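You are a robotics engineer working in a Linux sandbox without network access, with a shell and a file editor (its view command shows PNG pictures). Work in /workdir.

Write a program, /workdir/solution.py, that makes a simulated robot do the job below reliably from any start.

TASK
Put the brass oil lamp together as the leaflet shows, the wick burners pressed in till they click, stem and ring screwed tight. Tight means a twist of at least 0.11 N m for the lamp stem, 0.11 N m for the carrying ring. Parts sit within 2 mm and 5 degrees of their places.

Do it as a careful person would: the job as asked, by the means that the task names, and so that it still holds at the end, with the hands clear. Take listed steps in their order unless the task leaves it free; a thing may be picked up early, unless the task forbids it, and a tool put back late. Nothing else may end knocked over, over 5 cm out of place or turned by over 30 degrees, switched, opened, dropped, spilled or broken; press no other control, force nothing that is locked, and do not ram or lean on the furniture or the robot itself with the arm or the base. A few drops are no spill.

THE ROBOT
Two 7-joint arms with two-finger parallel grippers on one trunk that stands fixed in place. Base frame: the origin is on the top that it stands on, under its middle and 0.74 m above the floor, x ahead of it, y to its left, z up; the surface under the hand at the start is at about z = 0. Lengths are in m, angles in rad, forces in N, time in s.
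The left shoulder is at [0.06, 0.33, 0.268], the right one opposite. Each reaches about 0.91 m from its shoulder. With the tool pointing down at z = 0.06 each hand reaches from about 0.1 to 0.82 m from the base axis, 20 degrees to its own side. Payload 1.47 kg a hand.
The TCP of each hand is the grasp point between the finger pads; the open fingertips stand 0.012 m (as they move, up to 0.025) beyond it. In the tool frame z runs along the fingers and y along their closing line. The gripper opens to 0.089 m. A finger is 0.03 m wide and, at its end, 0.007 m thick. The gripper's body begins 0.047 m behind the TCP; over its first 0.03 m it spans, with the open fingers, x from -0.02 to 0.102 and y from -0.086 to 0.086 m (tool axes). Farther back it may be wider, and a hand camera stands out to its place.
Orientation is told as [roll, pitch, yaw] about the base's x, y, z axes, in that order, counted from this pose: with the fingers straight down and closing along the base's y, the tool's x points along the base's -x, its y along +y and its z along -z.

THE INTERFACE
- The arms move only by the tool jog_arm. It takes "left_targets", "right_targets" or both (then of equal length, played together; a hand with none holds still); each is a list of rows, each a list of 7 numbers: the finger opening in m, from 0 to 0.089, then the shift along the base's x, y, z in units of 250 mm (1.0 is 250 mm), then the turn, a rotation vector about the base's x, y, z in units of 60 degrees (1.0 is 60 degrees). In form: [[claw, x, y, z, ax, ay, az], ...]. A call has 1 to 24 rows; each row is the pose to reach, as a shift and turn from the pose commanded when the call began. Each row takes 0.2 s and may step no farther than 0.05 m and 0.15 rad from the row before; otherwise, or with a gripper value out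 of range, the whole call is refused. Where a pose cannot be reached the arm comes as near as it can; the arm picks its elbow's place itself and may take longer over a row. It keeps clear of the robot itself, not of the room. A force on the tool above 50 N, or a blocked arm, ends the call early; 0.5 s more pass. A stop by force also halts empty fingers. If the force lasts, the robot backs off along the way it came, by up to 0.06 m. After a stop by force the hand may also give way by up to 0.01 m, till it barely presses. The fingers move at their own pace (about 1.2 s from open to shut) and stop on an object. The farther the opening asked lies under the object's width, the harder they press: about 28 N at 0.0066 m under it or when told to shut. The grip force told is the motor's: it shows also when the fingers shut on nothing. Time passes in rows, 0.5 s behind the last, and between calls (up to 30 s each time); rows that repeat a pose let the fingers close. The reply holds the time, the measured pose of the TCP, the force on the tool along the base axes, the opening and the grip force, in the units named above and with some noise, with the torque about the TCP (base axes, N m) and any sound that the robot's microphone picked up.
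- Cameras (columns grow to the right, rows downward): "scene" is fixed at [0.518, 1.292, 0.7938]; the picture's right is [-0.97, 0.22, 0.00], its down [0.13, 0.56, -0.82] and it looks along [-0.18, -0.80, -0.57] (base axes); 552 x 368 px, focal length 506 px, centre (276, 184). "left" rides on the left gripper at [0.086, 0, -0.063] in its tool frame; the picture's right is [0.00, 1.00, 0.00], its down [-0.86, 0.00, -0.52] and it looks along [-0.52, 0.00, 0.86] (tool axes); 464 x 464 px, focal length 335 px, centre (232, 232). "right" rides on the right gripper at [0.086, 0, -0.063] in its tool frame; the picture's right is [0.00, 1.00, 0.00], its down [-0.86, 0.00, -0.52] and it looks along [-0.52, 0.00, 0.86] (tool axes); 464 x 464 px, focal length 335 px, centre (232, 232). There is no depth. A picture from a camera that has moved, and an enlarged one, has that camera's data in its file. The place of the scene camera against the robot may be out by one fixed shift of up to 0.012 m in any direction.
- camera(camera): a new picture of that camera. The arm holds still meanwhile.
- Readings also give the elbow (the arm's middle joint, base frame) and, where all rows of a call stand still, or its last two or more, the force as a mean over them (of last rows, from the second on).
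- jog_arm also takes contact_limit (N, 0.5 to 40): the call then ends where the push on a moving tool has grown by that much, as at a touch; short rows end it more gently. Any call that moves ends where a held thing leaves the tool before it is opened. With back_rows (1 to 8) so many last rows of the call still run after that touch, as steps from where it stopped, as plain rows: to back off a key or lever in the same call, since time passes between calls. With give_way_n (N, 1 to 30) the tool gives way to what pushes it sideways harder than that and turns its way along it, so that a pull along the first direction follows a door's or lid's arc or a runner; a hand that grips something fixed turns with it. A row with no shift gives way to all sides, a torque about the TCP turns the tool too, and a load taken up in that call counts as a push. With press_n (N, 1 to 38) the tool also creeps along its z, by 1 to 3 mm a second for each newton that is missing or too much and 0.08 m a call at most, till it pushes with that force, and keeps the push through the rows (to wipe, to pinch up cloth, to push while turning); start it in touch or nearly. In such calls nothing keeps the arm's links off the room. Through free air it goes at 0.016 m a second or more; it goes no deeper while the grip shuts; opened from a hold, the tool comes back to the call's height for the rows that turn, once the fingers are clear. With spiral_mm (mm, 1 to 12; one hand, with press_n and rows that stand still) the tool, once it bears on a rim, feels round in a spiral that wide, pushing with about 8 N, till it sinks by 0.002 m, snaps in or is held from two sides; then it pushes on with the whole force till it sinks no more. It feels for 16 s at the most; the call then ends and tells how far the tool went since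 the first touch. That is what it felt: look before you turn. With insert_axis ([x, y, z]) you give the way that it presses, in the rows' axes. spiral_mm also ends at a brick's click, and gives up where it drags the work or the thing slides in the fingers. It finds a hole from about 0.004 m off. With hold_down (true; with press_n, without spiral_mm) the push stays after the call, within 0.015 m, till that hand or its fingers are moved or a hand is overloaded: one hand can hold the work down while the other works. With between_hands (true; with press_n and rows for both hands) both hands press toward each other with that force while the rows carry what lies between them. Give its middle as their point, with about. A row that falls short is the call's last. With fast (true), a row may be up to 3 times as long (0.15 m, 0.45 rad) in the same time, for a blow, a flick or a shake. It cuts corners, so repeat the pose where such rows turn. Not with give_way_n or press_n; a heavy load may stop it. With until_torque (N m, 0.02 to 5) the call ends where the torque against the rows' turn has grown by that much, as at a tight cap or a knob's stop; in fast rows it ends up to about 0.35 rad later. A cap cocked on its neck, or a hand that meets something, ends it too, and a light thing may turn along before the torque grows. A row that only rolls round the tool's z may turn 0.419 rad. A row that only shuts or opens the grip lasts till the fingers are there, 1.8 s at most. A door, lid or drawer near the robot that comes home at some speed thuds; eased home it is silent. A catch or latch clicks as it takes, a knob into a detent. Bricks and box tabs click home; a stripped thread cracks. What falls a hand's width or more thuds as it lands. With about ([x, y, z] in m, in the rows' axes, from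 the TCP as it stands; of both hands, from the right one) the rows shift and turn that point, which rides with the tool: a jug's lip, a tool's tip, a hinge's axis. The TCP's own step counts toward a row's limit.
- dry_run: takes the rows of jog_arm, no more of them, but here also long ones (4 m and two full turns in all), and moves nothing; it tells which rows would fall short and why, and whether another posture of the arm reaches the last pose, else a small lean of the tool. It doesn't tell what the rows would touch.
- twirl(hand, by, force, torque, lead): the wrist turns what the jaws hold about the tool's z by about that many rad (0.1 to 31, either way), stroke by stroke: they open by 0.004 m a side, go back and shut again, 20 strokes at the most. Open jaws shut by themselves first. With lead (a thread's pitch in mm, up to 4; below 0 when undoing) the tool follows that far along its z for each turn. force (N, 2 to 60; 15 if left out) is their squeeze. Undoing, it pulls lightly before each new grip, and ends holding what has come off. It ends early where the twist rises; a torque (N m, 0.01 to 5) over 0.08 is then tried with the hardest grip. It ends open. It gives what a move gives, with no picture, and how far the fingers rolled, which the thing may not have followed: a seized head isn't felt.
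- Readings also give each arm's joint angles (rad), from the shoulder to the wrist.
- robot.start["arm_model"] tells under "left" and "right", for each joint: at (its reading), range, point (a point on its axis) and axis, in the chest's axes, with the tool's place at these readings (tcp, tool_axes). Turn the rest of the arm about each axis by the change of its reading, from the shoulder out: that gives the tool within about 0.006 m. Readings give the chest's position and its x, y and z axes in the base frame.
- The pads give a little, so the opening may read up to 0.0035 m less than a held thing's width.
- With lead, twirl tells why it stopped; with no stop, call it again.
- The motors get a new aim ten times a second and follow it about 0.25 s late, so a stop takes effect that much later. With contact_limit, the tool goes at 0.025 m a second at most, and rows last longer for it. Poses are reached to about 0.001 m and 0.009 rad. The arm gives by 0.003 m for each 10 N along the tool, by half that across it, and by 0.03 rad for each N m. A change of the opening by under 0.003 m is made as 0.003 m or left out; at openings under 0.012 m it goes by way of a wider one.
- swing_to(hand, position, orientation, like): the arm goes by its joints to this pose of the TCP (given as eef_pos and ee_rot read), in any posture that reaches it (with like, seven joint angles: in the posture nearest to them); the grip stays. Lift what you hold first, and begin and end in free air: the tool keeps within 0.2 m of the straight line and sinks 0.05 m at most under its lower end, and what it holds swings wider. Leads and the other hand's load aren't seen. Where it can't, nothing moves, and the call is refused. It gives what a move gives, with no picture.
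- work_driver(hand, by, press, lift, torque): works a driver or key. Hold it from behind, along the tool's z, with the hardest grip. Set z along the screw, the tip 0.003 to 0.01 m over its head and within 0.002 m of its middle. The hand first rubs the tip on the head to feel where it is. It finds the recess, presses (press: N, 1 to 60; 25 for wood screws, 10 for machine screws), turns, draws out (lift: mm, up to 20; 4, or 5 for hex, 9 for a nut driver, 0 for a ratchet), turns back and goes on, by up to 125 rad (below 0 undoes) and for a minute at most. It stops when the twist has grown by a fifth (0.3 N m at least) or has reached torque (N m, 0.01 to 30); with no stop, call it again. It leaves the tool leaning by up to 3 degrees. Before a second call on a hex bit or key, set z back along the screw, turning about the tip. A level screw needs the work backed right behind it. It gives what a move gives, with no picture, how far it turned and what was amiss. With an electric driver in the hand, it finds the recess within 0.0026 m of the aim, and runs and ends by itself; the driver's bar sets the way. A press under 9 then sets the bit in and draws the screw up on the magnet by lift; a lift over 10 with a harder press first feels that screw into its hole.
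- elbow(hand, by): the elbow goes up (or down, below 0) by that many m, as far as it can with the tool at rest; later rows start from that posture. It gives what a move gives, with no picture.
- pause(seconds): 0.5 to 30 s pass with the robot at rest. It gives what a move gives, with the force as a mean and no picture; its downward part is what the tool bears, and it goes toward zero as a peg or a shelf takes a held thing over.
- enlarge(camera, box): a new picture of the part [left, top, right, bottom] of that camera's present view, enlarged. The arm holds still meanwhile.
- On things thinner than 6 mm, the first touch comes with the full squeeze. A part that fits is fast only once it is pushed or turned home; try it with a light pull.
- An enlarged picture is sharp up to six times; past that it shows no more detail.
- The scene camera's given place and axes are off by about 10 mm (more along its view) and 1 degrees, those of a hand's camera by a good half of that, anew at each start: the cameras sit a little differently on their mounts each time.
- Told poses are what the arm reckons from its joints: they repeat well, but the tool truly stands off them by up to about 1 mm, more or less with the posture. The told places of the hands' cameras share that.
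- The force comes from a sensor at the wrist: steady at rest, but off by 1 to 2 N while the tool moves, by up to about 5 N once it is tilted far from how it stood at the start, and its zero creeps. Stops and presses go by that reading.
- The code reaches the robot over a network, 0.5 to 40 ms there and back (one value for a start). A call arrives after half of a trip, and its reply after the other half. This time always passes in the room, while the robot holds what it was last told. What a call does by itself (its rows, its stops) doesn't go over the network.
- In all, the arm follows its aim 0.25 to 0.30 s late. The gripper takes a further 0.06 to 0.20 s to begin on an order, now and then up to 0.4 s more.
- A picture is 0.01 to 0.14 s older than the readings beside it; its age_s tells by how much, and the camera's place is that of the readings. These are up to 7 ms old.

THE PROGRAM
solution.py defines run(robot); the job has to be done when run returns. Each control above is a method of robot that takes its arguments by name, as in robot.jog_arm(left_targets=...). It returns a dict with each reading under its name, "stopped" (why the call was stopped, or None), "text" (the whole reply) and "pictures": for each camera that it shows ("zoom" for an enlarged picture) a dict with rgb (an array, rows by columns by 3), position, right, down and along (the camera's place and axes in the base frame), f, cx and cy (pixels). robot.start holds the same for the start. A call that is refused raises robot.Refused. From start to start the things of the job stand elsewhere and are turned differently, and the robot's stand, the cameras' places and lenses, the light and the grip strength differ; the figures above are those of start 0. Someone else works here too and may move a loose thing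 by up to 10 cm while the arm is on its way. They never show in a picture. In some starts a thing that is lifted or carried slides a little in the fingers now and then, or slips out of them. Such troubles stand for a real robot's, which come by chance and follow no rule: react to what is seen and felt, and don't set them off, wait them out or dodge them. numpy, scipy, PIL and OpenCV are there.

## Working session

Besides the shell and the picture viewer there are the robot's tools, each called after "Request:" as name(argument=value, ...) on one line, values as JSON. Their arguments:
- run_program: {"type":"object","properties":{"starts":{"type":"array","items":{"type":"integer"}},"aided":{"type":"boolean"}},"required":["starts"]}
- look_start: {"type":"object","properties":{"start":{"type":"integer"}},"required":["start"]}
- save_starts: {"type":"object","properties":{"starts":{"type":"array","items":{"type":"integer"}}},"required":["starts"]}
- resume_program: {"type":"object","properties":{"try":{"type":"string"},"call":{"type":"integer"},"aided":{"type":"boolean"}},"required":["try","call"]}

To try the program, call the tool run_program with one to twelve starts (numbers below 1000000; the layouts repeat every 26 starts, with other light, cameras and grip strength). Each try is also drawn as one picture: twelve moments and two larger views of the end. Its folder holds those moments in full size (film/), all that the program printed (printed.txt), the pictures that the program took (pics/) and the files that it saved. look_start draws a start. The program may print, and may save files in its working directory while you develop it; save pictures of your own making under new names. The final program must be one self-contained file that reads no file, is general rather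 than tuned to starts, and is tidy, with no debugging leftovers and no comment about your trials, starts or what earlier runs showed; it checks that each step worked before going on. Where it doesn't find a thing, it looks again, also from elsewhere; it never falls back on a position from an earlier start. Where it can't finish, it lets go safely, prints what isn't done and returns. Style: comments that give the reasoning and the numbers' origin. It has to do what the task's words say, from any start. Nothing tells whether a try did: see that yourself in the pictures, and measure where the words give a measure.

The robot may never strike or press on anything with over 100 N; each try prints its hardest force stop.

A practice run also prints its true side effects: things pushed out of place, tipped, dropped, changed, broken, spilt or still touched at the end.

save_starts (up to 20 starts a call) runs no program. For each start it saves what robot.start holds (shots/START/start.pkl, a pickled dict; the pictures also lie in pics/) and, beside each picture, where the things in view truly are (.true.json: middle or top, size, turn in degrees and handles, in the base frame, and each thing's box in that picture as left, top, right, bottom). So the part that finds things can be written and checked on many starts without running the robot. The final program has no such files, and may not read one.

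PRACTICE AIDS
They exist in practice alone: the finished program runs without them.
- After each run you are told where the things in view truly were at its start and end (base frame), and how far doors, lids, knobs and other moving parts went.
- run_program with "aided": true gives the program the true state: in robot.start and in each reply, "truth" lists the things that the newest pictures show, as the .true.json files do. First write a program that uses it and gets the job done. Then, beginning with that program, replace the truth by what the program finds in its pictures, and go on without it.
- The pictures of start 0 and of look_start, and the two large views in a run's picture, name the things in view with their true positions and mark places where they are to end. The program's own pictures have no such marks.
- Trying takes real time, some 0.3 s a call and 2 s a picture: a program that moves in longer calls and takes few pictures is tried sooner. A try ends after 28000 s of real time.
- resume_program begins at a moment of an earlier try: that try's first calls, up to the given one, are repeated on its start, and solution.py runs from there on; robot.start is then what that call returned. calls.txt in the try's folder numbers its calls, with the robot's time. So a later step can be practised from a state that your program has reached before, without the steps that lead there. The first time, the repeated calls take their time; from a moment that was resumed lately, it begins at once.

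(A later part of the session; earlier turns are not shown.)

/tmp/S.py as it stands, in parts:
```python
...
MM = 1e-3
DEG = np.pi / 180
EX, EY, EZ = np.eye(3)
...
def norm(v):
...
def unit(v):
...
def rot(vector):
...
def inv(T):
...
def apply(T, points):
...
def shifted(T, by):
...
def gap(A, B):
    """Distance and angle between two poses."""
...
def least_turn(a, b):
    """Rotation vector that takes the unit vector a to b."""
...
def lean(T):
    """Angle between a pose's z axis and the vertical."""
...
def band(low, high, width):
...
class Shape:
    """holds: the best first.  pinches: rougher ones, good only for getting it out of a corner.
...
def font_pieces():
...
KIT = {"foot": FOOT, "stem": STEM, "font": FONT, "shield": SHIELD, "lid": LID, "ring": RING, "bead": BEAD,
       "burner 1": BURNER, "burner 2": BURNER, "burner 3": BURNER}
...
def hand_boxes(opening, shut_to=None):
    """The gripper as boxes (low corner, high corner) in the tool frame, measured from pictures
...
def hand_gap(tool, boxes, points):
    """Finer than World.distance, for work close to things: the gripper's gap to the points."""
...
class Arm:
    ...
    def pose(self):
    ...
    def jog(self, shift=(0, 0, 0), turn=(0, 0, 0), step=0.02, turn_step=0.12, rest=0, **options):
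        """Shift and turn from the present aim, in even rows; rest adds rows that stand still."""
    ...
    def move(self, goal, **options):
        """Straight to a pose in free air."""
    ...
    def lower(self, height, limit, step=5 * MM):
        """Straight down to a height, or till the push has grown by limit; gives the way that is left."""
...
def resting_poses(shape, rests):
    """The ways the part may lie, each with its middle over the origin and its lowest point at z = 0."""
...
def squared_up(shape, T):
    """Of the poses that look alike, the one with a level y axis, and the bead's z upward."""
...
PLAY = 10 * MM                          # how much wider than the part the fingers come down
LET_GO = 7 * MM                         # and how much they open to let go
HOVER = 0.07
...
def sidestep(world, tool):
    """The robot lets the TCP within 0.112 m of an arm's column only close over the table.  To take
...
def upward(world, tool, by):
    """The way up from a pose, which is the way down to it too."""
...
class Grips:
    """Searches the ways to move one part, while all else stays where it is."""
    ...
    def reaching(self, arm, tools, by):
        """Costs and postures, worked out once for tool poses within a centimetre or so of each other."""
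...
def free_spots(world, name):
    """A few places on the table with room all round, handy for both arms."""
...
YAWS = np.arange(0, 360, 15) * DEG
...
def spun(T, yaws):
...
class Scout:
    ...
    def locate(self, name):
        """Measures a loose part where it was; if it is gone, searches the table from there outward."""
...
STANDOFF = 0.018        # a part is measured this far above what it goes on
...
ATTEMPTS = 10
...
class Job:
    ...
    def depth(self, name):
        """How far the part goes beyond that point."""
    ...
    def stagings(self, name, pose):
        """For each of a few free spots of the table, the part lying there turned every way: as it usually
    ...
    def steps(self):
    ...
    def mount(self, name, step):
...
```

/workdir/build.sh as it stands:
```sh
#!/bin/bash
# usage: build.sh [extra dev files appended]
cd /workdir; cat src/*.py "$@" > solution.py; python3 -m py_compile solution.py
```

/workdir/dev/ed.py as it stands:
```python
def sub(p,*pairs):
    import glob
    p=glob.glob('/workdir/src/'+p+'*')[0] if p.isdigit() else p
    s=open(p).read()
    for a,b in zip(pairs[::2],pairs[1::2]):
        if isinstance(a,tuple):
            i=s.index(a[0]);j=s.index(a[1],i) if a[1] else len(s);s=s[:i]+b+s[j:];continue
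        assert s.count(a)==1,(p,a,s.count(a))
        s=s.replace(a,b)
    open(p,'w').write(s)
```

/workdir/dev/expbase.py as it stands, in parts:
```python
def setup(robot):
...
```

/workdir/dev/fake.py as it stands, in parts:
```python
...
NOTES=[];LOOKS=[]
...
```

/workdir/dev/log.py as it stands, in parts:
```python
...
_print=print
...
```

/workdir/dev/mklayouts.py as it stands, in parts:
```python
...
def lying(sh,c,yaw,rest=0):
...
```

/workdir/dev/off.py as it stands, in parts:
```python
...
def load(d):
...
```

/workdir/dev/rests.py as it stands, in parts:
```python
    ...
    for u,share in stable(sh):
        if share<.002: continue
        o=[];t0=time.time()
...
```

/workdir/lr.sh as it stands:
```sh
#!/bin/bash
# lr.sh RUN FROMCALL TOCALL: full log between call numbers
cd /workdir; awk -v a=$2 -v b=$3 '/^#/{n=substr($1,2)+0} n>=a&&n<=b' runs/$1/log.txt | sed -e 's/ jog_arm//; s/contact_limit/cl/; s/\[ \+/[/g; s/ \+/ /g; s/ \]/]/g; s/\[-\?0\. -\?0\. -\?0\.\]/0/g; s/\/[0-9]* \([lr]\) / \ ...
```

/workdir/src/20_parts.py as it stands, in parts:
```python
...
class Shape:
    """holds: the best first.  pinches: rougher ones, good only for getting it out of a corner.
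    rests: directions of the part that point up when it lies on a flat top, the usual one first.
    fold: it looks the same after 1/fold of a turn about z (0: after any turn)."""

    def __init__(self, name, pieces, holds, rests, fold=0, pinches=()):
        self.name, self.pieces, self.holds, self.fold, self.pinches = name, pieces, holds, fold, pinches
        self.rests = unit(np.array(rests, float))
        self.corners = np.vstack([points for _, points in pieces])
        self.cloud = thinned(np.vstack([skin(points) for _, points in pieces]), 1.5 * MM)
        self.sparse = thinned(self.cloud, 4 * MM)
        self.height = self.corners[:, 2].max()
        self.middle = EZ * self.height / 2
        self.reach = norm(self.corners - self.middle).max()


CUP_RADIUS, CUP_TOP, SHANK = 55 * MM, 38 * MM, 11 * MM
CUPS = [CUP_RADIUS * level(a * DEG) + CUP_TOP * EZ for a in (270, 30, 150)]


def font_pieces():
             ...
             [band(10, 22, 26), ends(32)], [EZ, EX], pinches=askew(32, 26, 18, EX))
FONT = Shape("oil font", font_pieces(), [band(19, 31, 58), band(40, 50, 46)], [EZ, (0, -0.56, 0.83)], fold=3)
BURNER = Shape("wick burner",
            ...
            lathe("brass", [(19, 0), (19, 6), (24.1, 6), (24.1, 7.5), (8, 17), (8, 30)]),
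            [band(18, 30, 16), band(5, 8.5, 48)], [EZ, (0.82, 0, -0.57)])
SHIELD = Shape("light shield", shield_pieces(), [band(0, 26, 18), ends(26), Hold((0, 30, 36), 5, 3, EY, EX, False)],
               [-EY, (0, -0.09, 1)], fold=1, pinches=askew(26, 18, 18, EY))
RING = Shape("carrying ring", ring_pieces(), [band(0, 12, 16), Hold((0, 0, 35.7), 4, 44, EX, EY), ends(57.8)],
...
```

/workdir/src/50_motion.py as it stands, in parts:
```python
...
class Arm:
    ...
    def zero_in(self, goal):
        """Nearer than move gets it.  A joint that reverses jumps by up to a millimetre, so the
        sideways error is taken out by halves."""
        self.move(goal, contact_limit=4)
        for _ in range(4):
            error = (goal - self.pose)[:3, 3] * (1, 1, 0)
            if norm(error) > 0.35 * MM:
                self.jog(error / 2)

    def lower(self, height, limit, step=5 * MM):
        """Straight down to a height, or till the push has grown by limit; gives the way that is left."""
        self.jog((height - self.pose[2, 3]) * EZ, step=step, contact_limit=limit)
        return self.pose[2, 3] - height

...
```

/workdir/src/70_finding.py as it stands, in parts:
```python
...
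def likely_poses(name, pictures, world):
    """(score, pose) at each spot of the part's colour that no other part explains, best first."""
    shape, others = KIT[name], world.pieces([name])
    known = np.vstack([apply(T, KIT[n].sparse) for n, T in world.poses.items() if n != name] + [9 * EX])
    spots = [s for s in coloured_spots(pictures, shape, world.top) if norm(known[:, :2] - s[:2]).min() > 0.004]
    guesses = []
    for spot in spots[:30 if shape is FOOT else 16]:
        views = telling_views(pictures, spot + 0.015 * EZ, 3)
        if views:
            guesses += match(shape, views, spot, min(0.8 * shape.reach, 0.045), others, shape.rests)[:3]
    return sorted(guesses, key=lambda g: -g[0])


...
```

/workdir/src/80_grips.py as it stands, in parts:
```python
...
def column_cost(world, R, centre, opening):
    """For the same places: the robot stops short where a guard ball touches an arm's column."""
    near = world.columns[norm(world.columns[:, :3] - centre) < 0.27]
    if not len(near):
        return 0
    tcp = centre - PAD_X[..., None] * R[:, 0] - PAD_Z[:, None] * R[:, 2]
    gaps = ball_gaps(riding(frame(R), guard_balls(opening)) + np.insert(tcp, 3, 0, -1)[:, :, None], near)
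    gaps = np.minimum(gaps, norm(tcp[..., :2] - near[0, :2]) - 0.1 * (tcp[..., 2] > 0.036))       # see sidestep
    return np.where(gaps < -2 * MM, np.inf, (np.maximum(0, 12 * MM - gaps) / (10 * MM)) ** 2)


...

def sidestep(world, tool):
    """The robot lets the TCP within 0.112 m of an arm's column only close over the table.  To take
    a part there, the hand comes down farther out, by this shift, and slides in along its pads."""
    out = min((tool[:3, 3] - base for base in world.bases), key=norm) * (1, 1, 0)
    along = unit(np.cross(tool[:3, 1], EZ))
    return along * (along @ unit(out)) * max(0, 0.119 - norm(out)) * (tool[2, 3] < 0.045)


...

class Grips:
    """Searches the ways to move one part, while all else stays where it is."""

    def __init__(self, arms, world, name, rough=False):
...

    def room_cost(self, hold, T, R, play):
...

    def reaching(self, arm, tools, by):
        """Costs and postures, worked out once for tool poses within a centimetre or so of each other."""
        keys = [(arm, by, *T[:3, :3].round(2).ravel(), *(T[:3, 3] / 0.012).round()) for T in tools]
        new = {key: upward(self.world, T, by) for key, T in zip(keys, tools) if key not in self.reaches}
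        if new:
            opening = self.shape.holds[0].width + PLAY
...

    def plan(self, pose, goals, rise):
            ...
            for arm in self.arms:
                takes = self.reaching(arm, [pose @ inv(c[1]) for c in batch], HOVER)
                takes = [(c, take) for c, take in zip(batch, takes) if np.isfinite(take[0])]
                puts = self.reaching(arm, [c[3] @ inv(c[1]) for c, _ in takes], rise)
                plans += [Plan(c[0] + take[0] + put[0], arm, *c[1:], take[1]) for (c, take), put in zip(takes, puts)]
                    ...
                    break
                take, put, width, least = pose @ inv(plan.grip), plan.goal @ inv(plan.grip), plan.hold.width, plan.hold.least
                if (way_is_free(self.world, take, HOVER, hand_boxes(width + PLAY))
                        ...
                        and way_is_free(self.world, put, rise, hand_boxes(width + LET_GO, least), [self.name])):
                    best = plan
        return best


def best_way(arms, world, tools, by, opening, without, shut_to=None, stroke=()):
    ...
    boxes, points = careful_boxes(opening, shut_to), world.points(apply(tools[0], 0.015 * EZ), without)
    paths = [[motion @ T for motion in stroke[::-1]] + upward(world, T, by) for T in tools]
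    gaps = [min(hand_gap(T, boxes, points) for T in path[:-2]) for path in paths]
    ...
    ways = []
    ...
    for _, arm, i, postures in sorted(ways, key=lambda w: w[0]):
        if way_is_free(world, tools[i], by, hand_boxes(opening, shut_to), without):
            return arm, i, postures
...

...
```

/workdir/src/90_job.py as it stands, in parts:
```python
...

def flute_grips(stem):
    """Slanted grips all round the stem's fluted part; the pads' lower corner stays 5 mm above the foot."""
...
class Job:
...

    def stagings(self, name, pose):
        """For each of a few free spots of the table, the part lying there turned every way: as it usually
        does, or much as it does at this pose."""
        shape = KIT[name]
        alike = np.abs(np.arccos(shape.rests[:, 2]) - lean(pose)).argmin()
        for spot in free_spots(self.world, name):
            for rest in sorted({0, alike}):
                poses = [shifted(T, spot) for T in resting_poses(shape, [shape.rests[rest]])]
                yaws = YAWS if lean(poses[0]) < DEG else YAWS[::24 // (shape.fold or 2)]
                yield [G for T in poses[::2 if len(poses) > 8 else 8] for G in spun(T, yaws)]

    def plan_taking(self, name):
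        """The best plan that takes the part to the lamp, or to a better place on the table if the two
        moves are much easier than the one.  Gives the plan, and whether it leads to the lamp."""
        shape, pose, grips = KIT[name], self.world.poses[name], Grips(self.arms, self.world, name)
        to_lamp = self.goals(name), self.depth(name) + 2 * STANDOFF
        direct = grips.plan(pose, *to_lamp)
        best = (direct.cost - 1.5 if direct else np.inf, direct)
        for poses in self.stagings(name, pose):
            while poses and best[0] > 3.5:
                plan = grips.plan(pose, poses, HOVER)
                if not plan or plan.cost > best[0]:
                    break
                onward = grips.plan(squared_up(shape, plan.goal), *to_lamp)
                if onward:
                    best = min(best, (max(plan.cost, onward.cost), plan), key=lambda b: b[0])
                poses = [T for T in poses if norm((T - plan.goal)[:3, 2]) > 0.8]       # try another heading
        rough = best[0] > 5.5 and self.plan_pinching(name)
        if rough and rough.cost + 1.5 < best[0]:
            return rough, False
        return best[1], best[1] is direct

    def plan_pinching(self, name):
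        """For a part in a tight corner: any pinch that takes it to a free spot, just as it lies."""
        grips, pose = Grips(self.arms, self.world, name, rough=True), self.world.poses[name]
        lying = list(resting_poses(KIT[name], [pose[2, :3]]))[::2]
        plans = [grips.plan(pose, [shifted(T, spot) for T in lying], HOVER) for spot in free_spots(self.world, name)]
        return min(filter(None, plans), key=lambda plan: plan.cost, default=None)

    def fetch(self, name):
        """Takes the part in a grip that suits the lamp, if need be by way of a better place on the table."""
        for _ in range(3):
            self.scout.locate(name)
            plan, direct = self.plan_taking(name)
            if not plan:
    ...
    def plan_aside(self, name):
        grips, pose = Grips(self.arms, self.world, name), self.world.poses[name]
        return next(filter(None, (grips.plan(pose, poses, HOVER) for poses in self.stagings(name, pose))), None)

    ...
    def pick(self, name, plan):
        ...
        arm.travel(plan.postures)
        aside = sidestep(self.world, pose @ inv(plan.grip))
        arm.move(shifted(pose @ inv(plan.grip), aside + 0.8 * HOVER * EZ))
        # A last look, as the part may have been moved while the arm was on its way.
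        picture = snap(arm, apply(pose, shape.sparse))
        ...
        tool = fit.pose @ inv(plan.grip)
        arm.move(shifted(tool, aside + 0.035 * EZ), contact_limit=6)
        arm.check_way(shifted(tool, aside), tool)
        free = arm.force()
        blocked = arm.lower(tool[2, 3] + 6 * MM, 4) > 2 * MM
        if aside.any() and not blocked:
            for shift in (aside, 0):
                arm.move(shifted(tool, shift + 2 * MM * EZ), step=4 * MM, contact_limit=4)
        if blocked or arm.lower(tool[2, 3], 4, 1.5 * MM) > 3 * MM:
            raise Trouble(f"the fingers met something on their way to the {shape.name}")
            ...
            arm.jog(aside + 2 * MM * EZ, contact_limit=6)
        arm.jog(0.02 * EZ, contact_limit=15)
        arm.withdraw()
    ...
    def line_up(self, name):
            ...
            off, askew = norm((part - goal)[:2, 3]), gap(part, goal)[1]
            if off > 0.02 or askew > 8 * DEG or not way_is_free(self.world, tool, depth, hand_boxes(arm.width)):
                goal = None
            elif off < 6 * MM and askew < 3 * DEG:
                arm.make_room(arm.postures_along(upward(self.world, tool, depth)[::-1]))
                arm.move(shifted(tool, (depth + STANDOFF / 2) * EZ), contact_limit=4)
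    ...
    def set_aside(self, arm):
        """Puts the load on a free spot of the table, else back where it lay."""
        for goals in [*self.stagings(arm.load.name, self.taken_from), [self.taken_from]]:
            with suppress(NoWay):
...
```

```bash
cd /workdir && export OMP_NUM_THREADS=1 OPENBLAS_NUM_THREADS=1; cp -r src /tmp/src_bak4; cat > /tmp/e.py <<'E'
exec(open('dev/ed.py').read())
sub('80',('def sidestep','class Grips'),'''def way_up(tool, by):
    """The way straight up from a pose, which is the way down to it too."""
    return [shifted(tool, h * EZ) for h in (0, by / 2, by)]


def way_out(world, tool):
    """Likewise the way from and to a part on the table.  It keeps to the plane of the pads.  The robot lets
    the TCP within 0.112 m of an arm's column only close over the table: there the way begins with a level slide."""
    out = min((tool[:3, 3] - base for base in world.bases), key=norm) * (1, 1, 0)
    along = unit(np.cross(tool[:3, 1], EZ))
    up = np.cross(along, tool[:3, 1])
    low = shifted(tool, along * (along @ unit(out)) * max(0, 0.119 - norm(out)) * (tool[2, 3] < 0.045))
    return [tool, low, shifted(low, HOVER * up / up[2])]


def way_is_free(world, way, boxes, without=()):
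    points = world.points(apply(way[0], 0.015 * EZ), without)
    return all(hand_gap(T, boxes, points) > 0.6 * MM
               for a, b in zip(way, way[1:]) for T in np.linspace(a, b, int(gap(a, b)[0] / 0.006) + 1, endpoint=False))


''',
'# see sidestep','# see way_out',
'''    def reaching(self, arm, tools, by):
        """Costs and postures, worked out once for tool poses within a centimetre or so of each other."""
        keys = [(arm, by, *T[:3, :3].round(2).ravel(), *(T[:3, 3] / 0.012).round()) for T in tools]
        new = {key: upward(self.world, T, by) for key, T in zip(keys, tools) if key not in self.reaches}
''','''    def reaching(self, arm, ways):
        """Costs and postures, worked out once for ways within a centimetre or so of each other."""
        keys = [(arm, *a[:3, :3].round(2).ravel(), *(np.r_[a[:3, 3], b[:3, 3] - a[:3, 3]] / 0.012).round()) for a, _, b in ways]
        new = {key: way for key, way in zip(keys, ways) if key not in self.reaches}
''',
'[pose @ inv(c[1]) for c in batch], HOVER)','[way_out(self.world, pose @ inv(c[1])) for c in batch])',
'[c[3] @ inv(c[1]) for c, _ in takes], rise)','[way_up(c[3] @ inv(c[1]), rise) for c, _ in takes])',
('                take, put, width, least =','                    best = plan'),
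'''                take, put = way_out(self.world, pose @ inv(plan.grip)), way_up(plan.goal @ inv(plan.grip), rise)
                width, least = plan.hold.width, plan.hold.least
                if (way_is_free(self.world, take, hand_boxes(width + PLAY))
                        and way_is_free(self.world, take, hand_boxes(width, least), [self.name])
                        and way_is_free(self.world, put, hand_boxes(width + LET_GO, least), [self.name])):
''',
'+ upward(world, T, by) for','+ way_up(T, by) for',
'way_is_free(world, tools[i], by, hand','way_is_free(world, way_up(tools[i], by), hand')
sub('50','''    def lower(self, height, limit, step=5 * MM):''','''    def lower(self, height, limit, step=5 * MM, up=EZ):''',
'self.jog((height - self.pose[2, 3]) * EZ, step','self.jog((height - self.pose[2, 3]) * up, step')
sub('90','not way_is_free(self.world, tool, depth, hand','not way_is_free(self.world, way_up(tool, depth), hand',
'upward(self.world, tool, depth)','way_up(tool, depth)',
'''        aside = sidestep(self.world, pose @ inv(plan.grip))
        arm.move(shifted(pose @ inv(plan.grip), aside + 0.8 * HOVER * EZ))
''','''        tool, low, high = way_out(self.world, pose @ inv(plan.grip))
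        aside, up = (low - tool)[:3, 3], (high - low)[:3, 3] / HOVER
        arm.move(shifted(low, 0.8 * HOVER * up))
''',
'aside + 0.035 * EZ','aside + 0.035 * up',
'arm.lower(tool[2, 3] + 6 * MM, 4) > 2','arm.lower(tool[2, 3] + 6 * MM, 4, up=up) > 2',
'shift + 2 * MM * EZ), step','shift + 2 * MM * up), step',
'arm.lower(tool[2, 3], 4, 1.5 * MM) > 3','arm.lower(tool[2, 3], 4, 1.5 * MM, up) > 3',
'arm.jog(0.02 * EZ, contact_limit=15)','arm.jog(0.02 * up, contact_limit=15)',
('    def stagings','        for spot in free_spots'),'''    def stagings(self, name, rests):
        """For each of a few free spots of the table, and each of these ways to rest: the part there, turned every way."""
        shape = KIT[name]
''',
'for rest in sorted({0, alike}):','for rest in sorted(rests):',
('        best = (direct.cost - 1.5','        rough = best'),'''        best = (direct.cost - 1.5 if direct else np.inf, direct)
        for poses in self.stagings(name, range(shape.rest_of(pose) + 1)):
            while poses and best[0] > 3.5:
                plan = grips.plan(pose, poses, HOVER)
                if not plan or plan.cost > best[0]:
                    break
                onward = grips.plan(squared_up(shape, plan.goal), *to_lamp)
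                if onward or shape.rest_of(plan.goal) < shape.rest_of(pose):       # it may take two moves to turn it over
                    best = min(best, (max(plan.cost, onward.cost if onward else 7), plan), key=lambda b: b[0])
                poses = [T for T in poses if norm((T - plan.goal)[:3, 2]) > 0.8]       # try another heading
''',
'self.stagings(name, pose))), None)','self.stagings(name, {0, KIT[name].rest_of(pose)}))), None)',
'''        for goals in [*self.stagings(arm.load.name, self.taken_from), [self.taken_from]]:''',
'''        name = arm.load.name
        for goals in [*self.stagings(name, {0, KIT[name].rest_of(self.taken_from)}), [self.taken_from]]:''',
'''        for _ in range(3):
            self.scout.locate(name)
            plan, direct''','''        for _ in range(4):
            self.scout.locate(name)
            plan, direct''',
'''        if rough and rough.cost + 1.5 < best[0]:''','''        if rough and rough.cost + 1.5 < best[0] and not self.lies_free(name):''',
'''    def plan_pinching''','''    def lies_free(self, name):
        middle = apply(self.world.poses[name], KIT[name].middle)
        return any(norm((middle - spot)[:2]) < 0.03 for spot in free_spots(self.world, name))

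    def plan_pinching''')
sub('20','''lies on a flat top, the usual one first.''','''lies on a flat top, the handiest first.''',
'''        self.reach = norm(self.corners - self.middle).max()
''','''        self.reach = norm(self.corners - self.middle).max()

    def rest_of(self, T):
        """Which of the rests this pose is nearest to."""
        spins = np.arange(0, 360, 360 / (self.fold or 24)) * DEG
        return (self.rests @ rot(spins[:, None] * EZ) @ T[2, :3]).max(0).argmax()
''',
'''FONT = Shape("oil font", font_pieces(), [band(19, 31, 58), band(40, 50, 46)], [EZ, (0, -0.56, 0.83)], fold=3)''',
'''FONT = Shape("oil font", font_pieces(), [band(19, 31, 58), band(40, 50, 46)], [EZ, (0, -0.56, 0.83), -EY, -EZ], fold=3)''',
'''[-EY, (0, -0.09, 1)], fold=1, pinches''','''[-EY, (0, -0.09, 1), (0.82, 0.57, 0), (-0.82, 0.57, 0), (0.11, 0.48, -0.87), (-0.11, 0.48, -0.87)],
               fold=1, pinches''',
'[EZ, (0.82, 0, -0.57)])','[EZ, (0.82, 0, -0.57), -EZ])')
sub('70','others, shape.rests)[:3]','others, shape.rests[:2])[:3]')
E
python3 /tmp/e.py; ./build.sh; python3 dev/undef.py; sed -i 's/if share<.002/if share<.02/' dev/rests.py; (timeout 570 python3 -W ignore dev/rests.py shield  > /tmp/c1.txt 2>&1 &  timeout 570 python3 -W ignore dev/rests.py font lid > /tmp/c2.txt 2>&1; wait); cut -c1-200 /tmp/c1.txt /tmp/c2.txt
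```

```text
unused globals {'CUP_RADIUS', 'run', 'CUP_TOP'}
unused methods []
unused attrs set()
shield [-0. -1. -0.] 0.191 off0 1.1d 1.2d 1.1d 1.1d 10s
shield [0.82 0.57 0.  ] 0.154 off0 3.5d 2.4s 3.2d 3.6d 6s
shield [-0.82  0.57  0.  ] 0.152 off0 3.1d 2.4s 3.3d 3.7d 5s
shield [-0.11  0.48 -0.87] 0.203 off0 0.6s 0.6s 0.7s 0.7s 213s
shield [ 0.37 -0.18  0.91] 0.080 off22 1.1d 0.9d 0.8d 0.9d 13s
shield [-0.37 -0.18  0.91] 0.069 off22 0.9d 0.9d 0.8d 0.9d 12s
shield [ 0.01 -0.1   0.99] 0.056 off1 0.6d 0.6d 0.5d 0.7d 11s
shield [-0.8   0.09  0.59] 0.043 off45 1.9d 1.9d 1.8d 1.8d 8s
shield [0.8  0.09 0.59] 0.036 off45 2.1d 1.9d 1.9d 1.8d 7s
font [-0. -0. -1.] 0.351 off0 1.5s 1.5s 1.5s 1.5s 24s
font [ 0.   -0.54  0.84] 0.349 off1 0.9d 1.1d 1.0d 1.0d 11s
font [ 0. -1. -0.] 0.165 off0 1.4d 1.7d 1.4d 2.4d 8s
font [-0. -0.  1.] 0.114 off0 0.8d 0.8d 0.8d 0.8d 6s
lid [ 0.81  0.   -0.58] 0.540 off1 4.1d 3.7d 2.2s 3.5d 12s
lid [ 0. -0.  1.] 0.430 off0 1.3d 3s
lid [ 0.  0. -1.] 0.030 off0 2.4s 5s
```

```bash
cd /workdir && export OMP_NUM_THREADS=1 OPENBLAS_NUM_THREADS=1; cat > /tmp/e.py <<'E'
exec(open('dev/ed.py').read())
sub('90',('        best = (direct.cost - 1.5','    def plan_pinching'),'''        best, halfway = (direct.cost - 1.5 if direct else np.inf, direct), []
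        for poses in self.stagings(name, range(shape.rest_of(pose) + 1)):
            while poses and best[0] > 3.5 and len(halfway) < 8:
                plan = grips.plan(pose, poses, HOVER)
                if not plan or plan.cost > best[0]:
                    break
                onward = grips.plan(squared_up(shape, plan.goal), *to_lamp)
                if onward:
                    best = min(best, (max(plan.cost, onward.cost), plan), key=lambda b: b[0])
                elif not best[1] and shape.rest_of(plan.goal) < shape.rest_of(pose):
                    halfway.append((plan.cost, plan))        # it takes two moves to turn some parts over
                poses = [T for T in poses if norm((T - plan.goal)[:3, 2]) > 0.8]       # try another heading
        best = best if best[1] else min(halfway + [best], key=lambda b: b[0])
        rough = best[0] > 5.5 and self.plan_pinching(name)
        if rough and rough.cost + 1.5 < best[0]:
            return rough, False
        return best[1], best[1] is direct

''')
sub('20','''(0.11, 0.48, -0.87), (-0.11, 0.48, -0.87)],
               fold=1, pinches''','''(0, 0.49, -0.87)],
               fold=1, pinches''')
E
python3 /tmp/e.py; ./build.sh; python3 dev/undef.py; cat > dev/e9.py <<'E'
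exec(open('/workdir/dev/rests.py').read().split("if __name__=='__main__':\n  for name")[0])
V=False
for lay,name,u in eval(sys.argv[1]):
    job=setup(lay);w=job.world;sh=KIT[name];NOTES.clear();t0=time.time()
    for n,step in job.steps():
        if n==name:
            P=list(resting_poses(sh,[unit(np.array(u,float))]))
            w.poses[name]=shifted(P[lay%len(P)],w.poses[name][:3,3]*(1,1,0));NOTES.clear();t0=time.time()
        try: job.mount(n,step)
        except Trouble: NOTES.append('FAIL');break
        if n==name: break
    _print(lay,name,u,NOTES,round(time.time()-t0),flush=True)
E
(timeout 570 python3 -W ignore dev/e9.py "[(0,'shield',(.82,.57,0)),(10,'shield',(.11,.48,-.87)),(3,'shield',(-.11,.48,-.87))]"  > /tmp/c1.txt 2>&1 &  timeout 570 python3 -W ignore dev/e9.py "[(0,'font',(0,0,-1)),(10,'font',(0,0,-1)),(5,'font',(0,-1,0)),(7,'lid',(0,0,-1)),(13,'shield',(-.82,.57,0))]" > /tmp/c2.txt 2>&1; wait); cut -c1-400 /tmp/c1.txt /tmp/c2.txt
```

```text
unused globals {'CUP_TOP', 'CUP_RADIUS', 'run'}
unused methods []
unused attrs set()
0 shield (0.82, 0.57, 0) [] 2
0 font (0, 0, -1) [] 12
10 font (0, 0, -1) [] 11
5 font (0, -1, 0) [] 7
7 lid (0, 0, -1) ['lid STAGE c2.9 l w48 p45>-10 r0', '!! lid: there is no way to take the font lid', '!! lid: there is no way to take the font lid', '!! lid: there is no way to take the font lid', 'FAIL'] 94
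13 shield (-0.82, 0.57, 0) [] 3
```

```bash
cd /workdir && ./lr.sh 041_start104 258 268 | cut -c1-190; ./lr.sh 041_start104 556 586 | cut -c1-190;  ./lr.sh 041_start104 648 656 | cut -c1-190
```

```text
#258 t418 r 1x w0.068 [-0.6 0.5 -13.9] [-0.1 -0.2 0.] -> [283.4 2.2 98.] F [-0.4 0.3 0.6] w68.0/0N
#259 r enlarge
#260 t420 r 2x w0.068 [0.4 -1.4 -21.6] [0.1 0.2 -0.] cl=6 -> [283.8 0.6 76.1] F [0. 0.5 0.5] w68.0/0N
#262 t421 r pause  -> [283.7 0.6 76.2] F [0.3 0.4 0.4] w68.0/0N
#263 t422 r 6x w0.068 [-0. -0. -28.8] 0 cl=4 -> [283.6 0.4 47.6] F [0.1 0.1 0.3] w68.0/0N
#264 t424 r 5x w0.068 [-0. -0. -6.2] 0 cl=4 -> [284.2 0.4 41.4] F [0.1 -0.1 0.2] w68.0/0N
#265 t425 r pause  -> [284.1 0.3 41.4] F [0.4 0.2 0.1] w68.0/0N
#266 t426 r 2x w0.048 0 0 -> [284.2 0.3 41.6] F [0.3 0. 0.4] w58.1/25N
#267 t428 r 1x w0.048 [0. 0. 20.] 0 cl=15 -> [283.6 0.6 61.4] F [-0.2 0.3 -1.9] w58.1/25N
#268 t429 r 6x w0.048 [0. 0. 70.] 0 -> [283.5 0.6 113.5] F [-0.3 0.2 -0.2] w48.1/0N STOP5 the held thing left the tool
>> font: the oil font slipped out of the fingers
CHECKPOINT freed 268
#556 t846 l 2x w0.026 [0.2 -0.5 -20.2] [0.1 0.1 0.4] cl=6 -> [601.7 314.8 80.4] F [0.8 0. 0.3] w25.9/0N
#558 t848 l pause  -> [601.7 314.8 80.2] F [0.9 -0.1 0.2] w25.9/0N
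#559 t849 l 6x w0.026 [-0. -0. -29.2] 0 cl=4 -> [602.2 314.5 51.1] F [1.1 -0.3 0.] w25.9/0N
#560 t851 l 5x w0.026 [-0. -0. -6.1] 0 cl=4 -> [601.7 314.6 45.1] F [0.9 -0.2 0.2] w25.9/0N
#561 t852 l pause  -> [601.8 314.6 45.3] F [1. -0.2 0.] w25.9/0N
#562 t853 l 2x w0.006 0 0 -> [601.8 314.6 45.3] F [0.9 0.2 -0.1] w15.9/26N
#563 t855 l 1x w0.006 [0. 0. 20.] 0 cl=15 -> [601.8 314.9 65.4] F [1.3 0.1 -0.5] w15.9/26N
#564 t856 l 6x w0.006 [0. 0. 70.] 0 -> [602. 314.4 133.5] F [1.5 -0.3 0.5] w5.9/0N STOP6 the held thing left the tool
>> lid: the font lid slipped out of the fingers
CHECKPOINT freed 564
#565 t858 l swing_to -> [590.3 432.4 236.8] F [1. -0.5 0.] w5.9/0N dq0.01
#566 l enlarge
#567 t861 r swing_to -> [243.4 -145.7 408.] F [-0.1 0. 0.4] w20.0/0N dq0.01
#568 t865 l swing_to -> [552.5 220.9 236.] F [1. -0.2 0.4] w5.9/0N dq0.09
#569 l enlarge
#570 t866 l swing_to -> [594.4 321.9 148.4] F [1.1 -0.2 -0.1] w5.9/0N dq0.00
#571 l enlarge
#572 t870 l swing_to -> [605. 381. 133.6] F [1.1 -0.1 0.4] w5.9/0N dq0.01
#573 l enlarge
 :: recognise lid q1.00 [444 337] [594.4 318.9 0.] lean0.0 yaw86.4 [0s]
 :: plan lid c1.2 l w16/16 pitch -0>0 roll 0 [0. 21.] [3s]
#574 t875 l 2x w0.026 0 0 -> [604.9 380.8 133.5] F [1.2 -0.2 0.1] w25.9/0N
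#575 t876 l swing_to -> [594.3 318.6 114.8] F [1.4 -0.1 0.] w25.9/0N dq0.05
#576 t877 l 1x w0.026 [0.1 0.3 -13.8] [0.1 0.2 -0.1] -> [594.6 318.9 101.4] F [1.2 -0.1 0.3] w25.9/0N
#577 l enlarge
#578 t879 l 2x w0.026 [-0.7 -1. -21.4] [0. -0.4 0.3] cl=6 -> [593.5 318.4 80.] F [1.1 -0.3 0.2] w25.9/0N
#580 t880 l pause  -> [593.4 318.4 80.2] F [1. -0.6 0.1] w25.9/0N
#581 t882 l 6x w0.026 [-0. -0. -29.2] 0 cl=4 -> [593.9 318.4 50.1] F [1.3 -0.3 0.] w25.9/0N
#582 t883 l 4x w0.026 [-0. -0. -5.1] 0 cl=4 -> [594.1 318. 45.8] F [1.3 -0.2 0.] w25.9/0N
#583 t884 l pause  -> [594.1 318.1 46.] F [1.4 -0.4 0.] w25.9/0N
#584 t885 l 2x w0.006 0 0 -> [594.1 318.1 46.] F [1.4 0.1 0.3] w5.9/0N
>> lid: the fingers closed to 6 mm on the font lid
#585 t887 l 5x w0.006 [0. 0. 60.] 0 -> [593.5 318.9 105.5] F [0.9 -0.4 0.1] w5.9/0N
CHECKPOINT freed 585
#586 t888 l swing_to -> [566.4 295.3 144.3] F [1.6 -0.4 0.] w5.9/0N dq0.04
#648 t976 l 2x w0.028 [2.5 -0.8 -21.7] [0.1 -0.1 0.1] cl=6 -> [308. 552.1 76.6] F [0.9 0. -0.4] w28.1/0N
#650 t977 l pause  -> [307.7 552. 76.7] F [0.8 0.1 -0.5] w28.1/0N
#651 t979 l 6x w0.028 [-0. -0. -28.8] 0 cl=4 -> [308. 552. 47.3] F [1. -0.2 -0.4] w28.1/0N
#652 t980 l 4x w0.028 [-0. -0. -5.4] 0 cl=4 -> [308. 552.1 42.5] F [0.9 -0.4 -0.8] w28.1/0N
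#653 t981 l pause  -> [308. 552.1 42.5] F [0.8 -0.3 -0.4] w28.1/0N
#654 t983 l 2x w0.008 0 0 -> [308. 552. 42.5] F [1. -0.5 -0.2] w18.1/26N
#655 t984 l 1x w0.008 [0. 0. 20.] 0 cl=15 -> [308. 551.6 62.6] F [0.7 -0.2 -1.1] w18.1/26N
#656 t986 l 6x w0.008 [0. 0. 70.] 0 -> [307.5 551.8 120.8] F [0.8 -0.7 -1.] w8.1/0N STOP6 the held thing left the tool
>> shield: the light shield slipped out of the fingers
CHECKPOINT freed 656
```

```bash
cd /workdir && export OMP_NUM_THREADS=1 OPENBLAS_NUM_THREADS=1; cat > dev/e9.py <<'E'
exec(open('/workdir/dev/rests.py').read().split("if __name__=='__main__':\n  for name")[0])
V=False;ATTEMPTS=1
_gp=Grips.plan
def gp(s,pose,goals,rise):
    t=time.time();p=_gp(s,pose,goals,rise)
    if V: _print('  plan',s.shape.rest_of(pose),pose[:3,3],'->',s.shape.rest_of(goals[0]),goals[0][:3,3],p and (round(p.cost,1),p.arm.hand,p.hold.width),round(time.time()-t),flush=True)
    return p
Grips.plan=gp
for lay,name,u in eval(sys.argv[1]):
    job=setup(lay);w=job.world;sh=KIT[name];NOTES.clear();t0=time.time();V=False
    for n,step in job.steps():
        if n==name:
            P=list(resting_poses(sh,[unit(np.array(u,float))]));V=len(sys.argv)>2
            w.poses[name]=shifted(P[lay%len(P)],w.poses[name][:3,3]*(1,1,0));NOTES.clear();t0=time.time()
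        try: job.mount(n,step)
        except Trouble: NOTES.append('FAIL');break
        if n==name: break
    _print(lay,name,u,NOTES,round(time.time()-t0),flush=True)
E
(timeout 200 python3 -W ignore dev/e9.py "[(10,'shield',(.11,.48,-.87))]" v > /tmp/c1.txt 2>&1 &  timeout 200 python3 -W ignore dev/e9.py "[(7,'lid',(0,0,-1))]" v > /tmp/c2.txt 2>&1; wait); cut -c1-200 /tmp/c1.txt | head -70;  cut -c1-200 /tmp/c2.txt | head -50
```

```text
  plan 4 [0.12 0.06 0.03] -> 1 [ 0.35 -0.08  0.19] None 0
  plan 4 [0.12 0.06 0.03] -> 0 [0.42 0.32 0.03] None 0
  plan 4 [0.12 0.06 0.03] -> 1 [0.42 0.34 0.  ] None 0
  plan 4 [0.12 0.06 0.03] -> 2 [0.44 0.35 0.01] None 1
  plan 4 [0.12 0.06 0.03] -> 3 [0.4  0.35 0.01] None 0
  plan 4 [0.12 0.06 0.03] -> 4 [0.42 0.35 0.03] (np.float64(0.8), 'left', 0.018000000000000002) 2
  plan 4 [0.41 0.34 0.03] -> 1 [ 0.35 -0.08  0.19] None 0
  plan 4 [0.12 0.06 0.03] -> 4 [0.43 0.33 0.03] (np.float64(0.8), 'left', 0.018000000000000002) 2
  plan 4 [0.43 0.33 0.03] -> 1 [ 0.35 -0.08  0.19] None 0
  plan 4 [0.12 0.06 0.03] -> 4 [0.43 0.35 0.03] (np.float64(0.8), 'left', 0.018000000000000002) 1
  plan 4 [0.43 0.35 0.03] -> 1 [ 0.35 -0.08  0.19] None 0
  plan 4 [0.12 0.06 0.03] -> 0 [0.52 0.3  0.03] None 0
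  plan 4 [0.12 0.06 0.03] -> 1 [0.52 0.32 0.  ] None 0
  plan 4 [0.12 0.06 0.03] -> 2 [0.54 0.33 0.01] None 0
  plan 4 [0.12 0.06 0.03] -> 3 [0.5  0.33 0.01] None 0
  plan 4 [0.12 0.06 0.03] -> 4 [0.52 0.33 0.03] (np.float64(0.8), 'left', 0.018000000000000002) 2
  plan 4 [0.51 0.32 0.03] -> 1 [ 0.35 -0.08  0.19] None 0
  plan 4 [0.12 0.06 0.03] -> 4 [0.53 0.31 0.03] (np.float64(0.8), 'left', 0.018000000000000002) 1
  plan 4 [0.53 0.31 0.03] -> 1 [ 0.35 -0.08  0.19] None 0
  plan 4 [0.12 0.06 0.03] -> 4 [0.53 0.33 0.03] (np.float64(0.8), 'left', 0.018000000000000002) 0
  plan 4 [0.53 0.33 0.03] -> 1 [ 0.35 -0.08  0.19] None 0
  plan 4 [0.12 0.06 0.03] -> 0 [0.42 0.1  0.03] None 0
  plan 4 [0.12 0.06 0.03] -> 1 [0.42 0.12 0.  ] None 0
  plan 4 [0.12 0.06 0.03] -> 2 [0.44 0.13 0.01] None 0
  plan 4 [0.12 0.06 0.03] -> 3 [0.4  0.13 0.01] None 0
  plan 4 [0.12 0.06 0.03] -> 4 [0.42 0.13 0.03] (np.float64(0.7), 'right', 0.018000000000000002) 3
  plan 4 [0.42 0.13 0.03] -> 1 [ 0.35 -0.08  0.19] None 0
  plan 4 [0.12 0.06 0.03] -> 4 [0.41 0.11 0.03] (np.float64(0.7), 'right', 0.018000000000000002) 2
  plan 4 [0.43 0.11 0.03] -> 1 [ 0.35 -0.08  0.19] None 0
  plan 4 [0.12 0.06 0.03] -> 0 [0.32 0.34 0.03] None 0
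  plan 4 [0.12 0.06 0.03] -> 1 [0.32 0.36 0.  ] None 0
  plan 4 [0.12 0.06 0.03] -> 2 [0.34 0.37 0.01] None 0
  plan 4 [0.12 0.06 0.03] -> 3 [0.3  0.37 0.01] None 0
  plan 4 [0.12 0.06 0.03] -> 4 [0.32 0.37 0.03] (np.float64(0.9), 'left', 0.018000000000000002) 3
  plan 4 [0.31 0.35 0.03] -> 1 [ 0.35 -0.08  0.19] None 0
  plan 4 [0.12 0.06 0.03] -> 4 [0.32 0.37 0.03] (np.float64(1.0), 'right', 0.018000000000000002) 1
  plan 4 [0.32 0.37 0.03] -> 1 [ 0.35 -0.08  0.19] None 0
  plan 4 [0.12 0.06 0.03] -> 4 [0.33 0.35 0.03] (np.float64(1.1), 'left', 0.018000000000000002) 0
  plan 4 [0.33 0.35 0.03] -> 1 [ 0.35 -0.08  0.19] None 0
  plan 4 [0.12 0.06 0.03] -> 4 [0.42 0.35 0.03] (np.float64(2.2), 'left', np.float64(0.026429080811015887)) 3
  plan 4 [0.12 0.06 0.03] -> 4 [0.52 0.33 0.03] (np.float64(2.2), 'left', np.float64(0.026429080811015887)) 2
  plan 4 [0.12 0.06 0.03] -> 4 [0.42 0.13 0.03] (np.float64(1.7), 'right', np.float64(0.026429080811015887)) 3
  plan 4 [0.12 0.06 0.03] -> 4 [0.32 0.37 0.03] (np.float64(2.1), 'right', np.float64(0.026429080811015887)) 2
    shield STAGE c1.7 r w26 p-0>-0 r13
  plan 4 [0.43 0.11 0.03] -> 1 [ 0.35 -0.08  0.19] None 0
  plan 4 [0.43 0.11 0.03] -> 0 [0.42 0.32 0.03] None 1
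  plan 4 [0.43 0.11 0.03] -> 1 [0.42 0.34 0.  ] None 0
  plan 4 [0.43 0.11 0.03] -> 2 [0.44 0.35 0.01] None 0
  plan 4 [0.43 0.11 0.03] -> 3 [0.4  0.35 0.01] None 0
  plan 4 [0.43 0.11 0.03] -> 4 [0.42 0.35 0.03] (np.float64(0.8), 'left', 0.018000000000000002) 3
  plan 4 [0.43 0.34 0.03] -> 1 [ 0.35 -0.08  0.19] None 0
  plan 4 [0.43 0.11 0.03] -> 4 [0.41 0.35 0.03] (np.float64(0.8), 'left', 0.018000000000000002) 1
  plan 4 [0.41 0.35 0.03] -> 1 [ 0.35 -0.08  0.19] None 0
  plan 4 [0.43 0.11 0.03] -> 4 [0.41 0.33 0.03] (np.float64(0.9), 'left', 0.018000000000000002) 4
  plan 4 [0.41 0.33 0.03] -> 1 [ 0.35 -0.08  0.19] None 0
  plan 4 [0.43 0.11 0.03] -> 0 [0.52 0.3  0.03] None 0
  plan 4 [0.43 0.11 0.03] -> 1 [0.52 0.32 0.  ] None 0
  plan 4 [0.43 0.11 0.03] -> 2 [0.54 0.33 0.01] None 0
  plan 4 [0.43 0.11 0.03] -> 3 [0.5  0.33 0.01] None 0
  plan 4 [0.43 0.11 0.03] -> 4 [0.52 0.33 0.03] (np.float64(0.8), 'left', 0.018000000000000002) 2
  plan 4 [0.51 0.31 0.03] -> 1 [ 0.35 -0.08  0.19] None 0
  plan 4 [0.43 0.11 0.03] -> 4 [0.52 0.33 0.03] (np.float64(0.8), 'left', 0.018000000000000002) 1
  plan 4 [0.53 0.33 0.03] -> 1 [ 0.35 -0.08  0.19] None 0
  plan 4 [0.43 0.11 0.03] -> 0 [0.42 0.1  0.03] None 0
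  plan 4 [0.43 0.11 0.03] -> 1 [0.42 0.12 0.  ] None 0
  plan 4 [0.43 0.11 0.03] -> 2 [0.44 0.13 0.01] None 0
  plan 4 [0.43 0.11 0.03] -> 3 [0.4  0.13 0.01] None 0
  plan 4 [0.43 0.11 0.03] -> 4 [0.42 0.13 0.03] (np.float64(0.5), 'right', 0.018000000000000002) 4
  plan 4 [0.41 0.12 0.03] -> 1 [ 0.35 -0.08  0.19] None 0
  plan 4 [0.43 0.11 0.03] -> 4 [0.43 0.11 0.03] (np.float64(0.5), 'right', 0.018000000000000002) 2
  plan 2 [0.09 0.5  0.03] -> 0 [0.23 0.23 0.16] None 0
  plan 2 [0.09 0.5  0.03] -> 0 [ 0.5  -0.14  0.  ] None 0
  plan 2 [0.09 0.5  0.03] -> 1 [ 0.51 -0.14  0.02] (np.float64(2.9), 'left', 0.048) 4
  plan 1 [ 0.5  -0.13  0.02] -> 0 [0.23 0.23 0.16] None 1
  plan 2 [0.09 0.5  0.03] -> 1 [ 0.51 -0.14  0.02] (np.float64(2.9), 'left', 0.048) 0
  plan 1 [ 0.49 -0.13  0.02] -> 0 [0.23 0.23 0.16] None 0
  plan 2 [0.09 0.5  0.03] -> 1 [ 0.51 -0.14  0.02] (np.float64(2.9), 'left', 0.048) 0
  plan 1 [ 0.49 -0.15  0.02] -> 0 [0.23 0.23 0.16] None 0
  plan 2 [0.09 0.5  0.03] -> 1 [ 0.51 -0.14  0.02] (np.float64(3.0), 'left', 0.048) 0
  plan 1 [ 0.51 -0.13  0.02] -> 0 [0.23 0.23 0.16] None 0
  plan 2 [0.09 0.5  0.03] -> 1 [ 0.5  -0.15  0.02] (np.float64(2.9), 'left', 0.048) 0
  plan 1 [ 0.51 -0.15  0.02] -> 0 [0.23 0.23 0.16] None 0
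  plan 2 [0.09 0.5  0.03] -> 1 [ 0.5  -0.15  0.02] (np.float64(2.9), 'left', 0.048) 1
  plan 1 [ 0.5  -0.15  0.02] -> 0 [0.23 0.23 0.16] None 0
  plan 2 [0.09 0.5  0.03] -> 2 [ 0.5  -0.14  0.03] (np.float64(2.6), 'left', 0.048) 1
  plan 2 [ 0.5  -0.14  0.03] -> 0 [0.23 0.23 0.16] None 0
  plan 2 [0.09 0.5  0.03] -> 0 [ 0.46 -0.24  0.  ] None 0
  plan 2 [0.09 0.5  0.03] -> 1 [ 0.47 -0.24  0.02] (np.float64(2.9), 'left', 0.048) 1
  plan 1 [ 0.45 -0.23  0.02] -> 0 [0.23 0.23 0.16] None 0
  plan 2 [0.09 0.5  0.03] -> 1 [ 0.47 -0.24  0.02] (np.float64(3.0), 'left', 0.048) 0
  plan 1 [ 0.45 -0.24  0.02] -> 0 [0.23 0.23 0.16] None 0
    lid STAGE c2.9 l w48 p45>-10 r0
  plan 1 [ 0.5  -0.13  0.02] -> 0 [0.23 0.23 0.16] None 1
  plan 1 [ 0.5  -0.13  0.02] -> 0 [ 0.5  -0.14  0.  ] None 0
  plan 1 [ 0.5  -0.13  0.02] -> 1 [ 0.51 -0.14  0.02] (np.float64(2.2), 'left', 0.048) 3
  plan 1 [ 0.49 -0.13  0.02] -> 0 [0.23 0.23 0.16] None 0
  plan 1 [ 0.5  -0.13  0.02] -> 1 [ 0.51 -0.14  0.02] (np.float64(2.2), 'left', 0.048) 1
  plan 1 [ 0.49 -0.14  0.02] -> 0 [0.23 0.23 0.16] None 0
  plan 1 [ 0.5  -0.13  0.02] -> 1 [ 0.51 -0.14  0.02] (np.float64(2.2), 'right', 0.048) 1
  plan 1 [ 0.51 -0.13  0.02] -> 0 [0.23 0.23 0.16] None 0
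  plan 1 [ 0.5  -0.13  0.02] -> 1 [ 0.51 -0.14  0.02] (np.float64(2.2), 'right', 0.048) 1
  plan 1 [ 0.49 -0.15  0.02] -> 0 [0.23 0.23 0.16] None 0
  plan 1 [ 0.5  -0.13  0.02] -> 1 [ 0.51 -0.14  0.02] (np.float64(2.2), 'right', 0.048) 1
  plan 1 [ 0.51 -0.15  0.02] -> 0 [0.23 0.23 0.16] None 0
  plan 1 [ 0.5  -0.13  0.02] -> 1 [ 0.51 -0.14  0.02] (np.float64(2.2), 'right', 0.048) 1
  plan 1 [ 0.51 -0.14  0.02] -> 0 [0.23 0.23 0.16] None 0
  plan 1 [ 0.5  -0.13  0.02] -> 0 [ 0.46 -0.24  0.  ] None 0
  plan 1 [ 0.5  -0.13  0.02] -> 1 [ 0.47 -0.24  0.02] (np.float64(2.2), 'right', 0.048) 3
  plan 1 [ 0.45 -0.25  0.02] -> 0 [0.23 0.23 0.16] None 0
  plan 1 [ 0.5  -0.13  0.02] -> 1 [ 0.47 -0.24  0.02] (np.float64(2.2), 'right', 0.048) 1
  plan 1 [ 0.46 -0.23  0.02] -> 0 [0.23 0.23 0.16] None 0
  plan 1 [ 0.5  -0.13  0.02] -> 1 [ 0.47 -0.24  0.02] (np.float64(2.2), 'right', 0.048) 1
  plan 1 [ 0.45 -0.24  0.02] -> 0 [0.23 0.23 0.16] None 0
  plan 1 [ 0.5  -0.13  0.02] -> 1 [ 0.47 -0.24  0.02] (np.float64(2.2), 'right', 0.048) 1
  plan 1 [ 0.47 -0.25  0.02] -> 0 [0.23 0.23 0.16] None 0
  plan 1 [ 0.5  -0.13  0.02] -> 1 [ 0.47 -0.23  0.02] (np.float64(2.2), 'right', 0.048) 0
  plan 1 [ 0.47 -0.23  0.02] -> 0 [0.23 0.23 0.16] None 0
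  plan 1 [ 0.5  -0.13  0.02] -> 0 [ 0.36 -0.28  0.  ] None 0
  plan 1 [ 0.5  -0.13  0.02] -> 1 [ 0.37 -0.28  0.02] (np.float64(2.2), 'left', 0.048) 3
  plan 1 [ 0.35 -0.27  0.02] -> 0 [0.23 0.23 0.16] None 0
```

```bash
cd /workdir && export OMP_NUM_THREADS=1 OPENBLAS_NUM_THREADS=1; cat > /tmp/e.py <<'E'
exec(open('dev/ed.py').read())
sub('90',('    def stagings','    def plan_pinching'),'''    def stagings(self, name, pose):
        """For each of a few free spots of the table, the part lying there turned every way: much as it
        does at this pose, or in a handier way."""
        shape = KIT[name]
        return (lying(shape, up, spot) for spot in free_spots(self.world, name) for up in shape.rests[:shape.rest_of(pose) + 1])

    def plan_taking(self, name):
        """The best plan that takes the part to the lamp, or to a better place on the table if the two
        moves are much easier than the one.  Gives the plan, and whether it leads to the lamp."""
        shape, pose, grips = KIT[name], self.world.poses[name], Grips(self.arms, self.world, name)
        to_lamp = self.goals(name), self.depth(name) + 2 * STANDOFF
        direct = grips.plan(pose, *to_lamp)
        best = (direct.cost - 1.5 if direct else np.inf, direct)
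        for poses in self.stagings(name, pose):
            while poses and best[0] > 3.5:
                plan = grips.plan(pose, poses, HOVER)
                if not plan or plan.cost > best[0]:
                    break
                onward = grips.plan(squared_up(shape, plan.goal), *to_lamp)
                if onward:
                    best = min(best, (max(plan.cost, onward.cost), plan), key=lambda b: b[0])
                poses = [T for T in poses if norm((T - plan.goal)[:3, 2]) > 0.8]       # try another heading
        if not best[1]:
            best = min([best, *self.plans_turning_over(grips, pose)], key=lambda b: b[0])
        rough = best[0] > 5.5 and self.plan_pinching(name)
        if rough and rough.cost + 1.5 < best[0]:
            return rough, False
        return best[1], best[1] is direct

    def plans_turning_over(self, grips, pose):
        """(cost, plan) for a part that fell on its head: ways to the handiest rest that a hand can bring it to.
        It may be set down on an edge, and rocks the last of the way by itself."""
        shape, plans = grips.shape, []
        for rest in shape.rests[:shape.rest_of(pose)]:
            for spot, tilt in itertools.product(free_spots(self.world, grips.name), (0, 20 * DEG, 40 * DEG)):
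                up = rot(tilt * unit(least_turn(rest, pose[2, :3]))) @ rest
                plan = grips.plan(pose, lying(shape, up, spot), HOVER)
                plans += [(plan.cost + tilt, plan)] if plan else []
            if any(cost < 5.5 for cost, _ in plans):
                break
        return plans

''',
'''        lying = list(resting_poses(KIT[name], [pose[2, :3]]))[::2]
        plans = [grips.plan(pose, [shifted(T, spot) for T in lying], HOVER) for spot in free_spots(self.world, name)]''',
'''        plans = [grips.plan(pose, lying(KIT[name], pose[2, :3], spot), HOVER) for spot in free_spots(self.world, name)]''',
'self.stagings(name, {0, KIT[name].rest_of(pose)})','self.stagings(name, pose)',
'''        name = arm.load.name
        for goals in [*self.stagings(name, {0, KIT[name].rest_of(self.taken_from)}), [self.taken_from]]:''',
'''        for goals in [*self.stagings(arm.load.name, self.taken_from), [self.taken_from]]:''',
'''def flute_grips''','''def lying(shape, up, spot):
    """The part on that spot with that side up, turned every way."""
    poses = [shifted(T, spot) for T in resting_poses(shape, [up])]
    spins = YAWS if lean(poses[0]) < DEG else YAWS[::24 // (shape.fold or 2)]
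    return [G for T in poses[::2 if len(poses) > 8 else 8] for G in spun(T, spins)]


def flute_grips''')
E
python3 /tmp/e.py; ./build.sh; python3 dev/undef.py; 
(timeout 570 python3 -W ignore dev/e9.py "[(10,'shield',(.11,.48,-.87)),(3,'shield',(-.11,.48,-.87)),(4,'shield',(.8,.09,.59)),(8,'shield',(.82,.57,0))]"  > /tmp/c1.txt 2>&1 &  timeout 570 python3 -W ignore dev/e9.py "[(7,'lid',(0,0,-1)),(0,'lid',(-.82,0,-.57)),(15,'lid',(-.82,0,-.57)),(3,'bead',(0,0,1)),(3,'stem',(-1,0,-.05)),(2,'stem',(-1,0,-.05))]" > /tmp/c2.txt 2>&1; wait); cut -c1-400 /tmp/c1.txt /tmp/c2.txt
```

```text
unused globals {'CUP_RADIUS', 'run', 'CUP_TOP'}
unused methods []
unused attrs set()
10 shield (0.11, 0.48, -0.87) [] 31
3 shield (-0.11, 0.48, -0.87) [] 23
4 shield (0.8, 0.09, 0.59) [] 4
8 shield (0.82, 0.57, 0) [] 2
7 lid (0, 0, -1) ['lid STAGE c2.9 l w48 p45>-10 r0', 'lid STAGE c2.8 r w48 p50>-35 r-0'] 88
0 lid (-0.82, 0, -0.57) ['lid STAGE c3.1 l w48 p-20>65 r0'] 30
15 lid (-0.82, 0, -0.57) ['lid STAGE c2.9 r w48 p-27>58 r0'] 40
3 bead (0, 0, 1) [] 3
3 stem (-1, 0, -0.05) [] 4
2 stem (-1, 0, -0.05) [] 6
```

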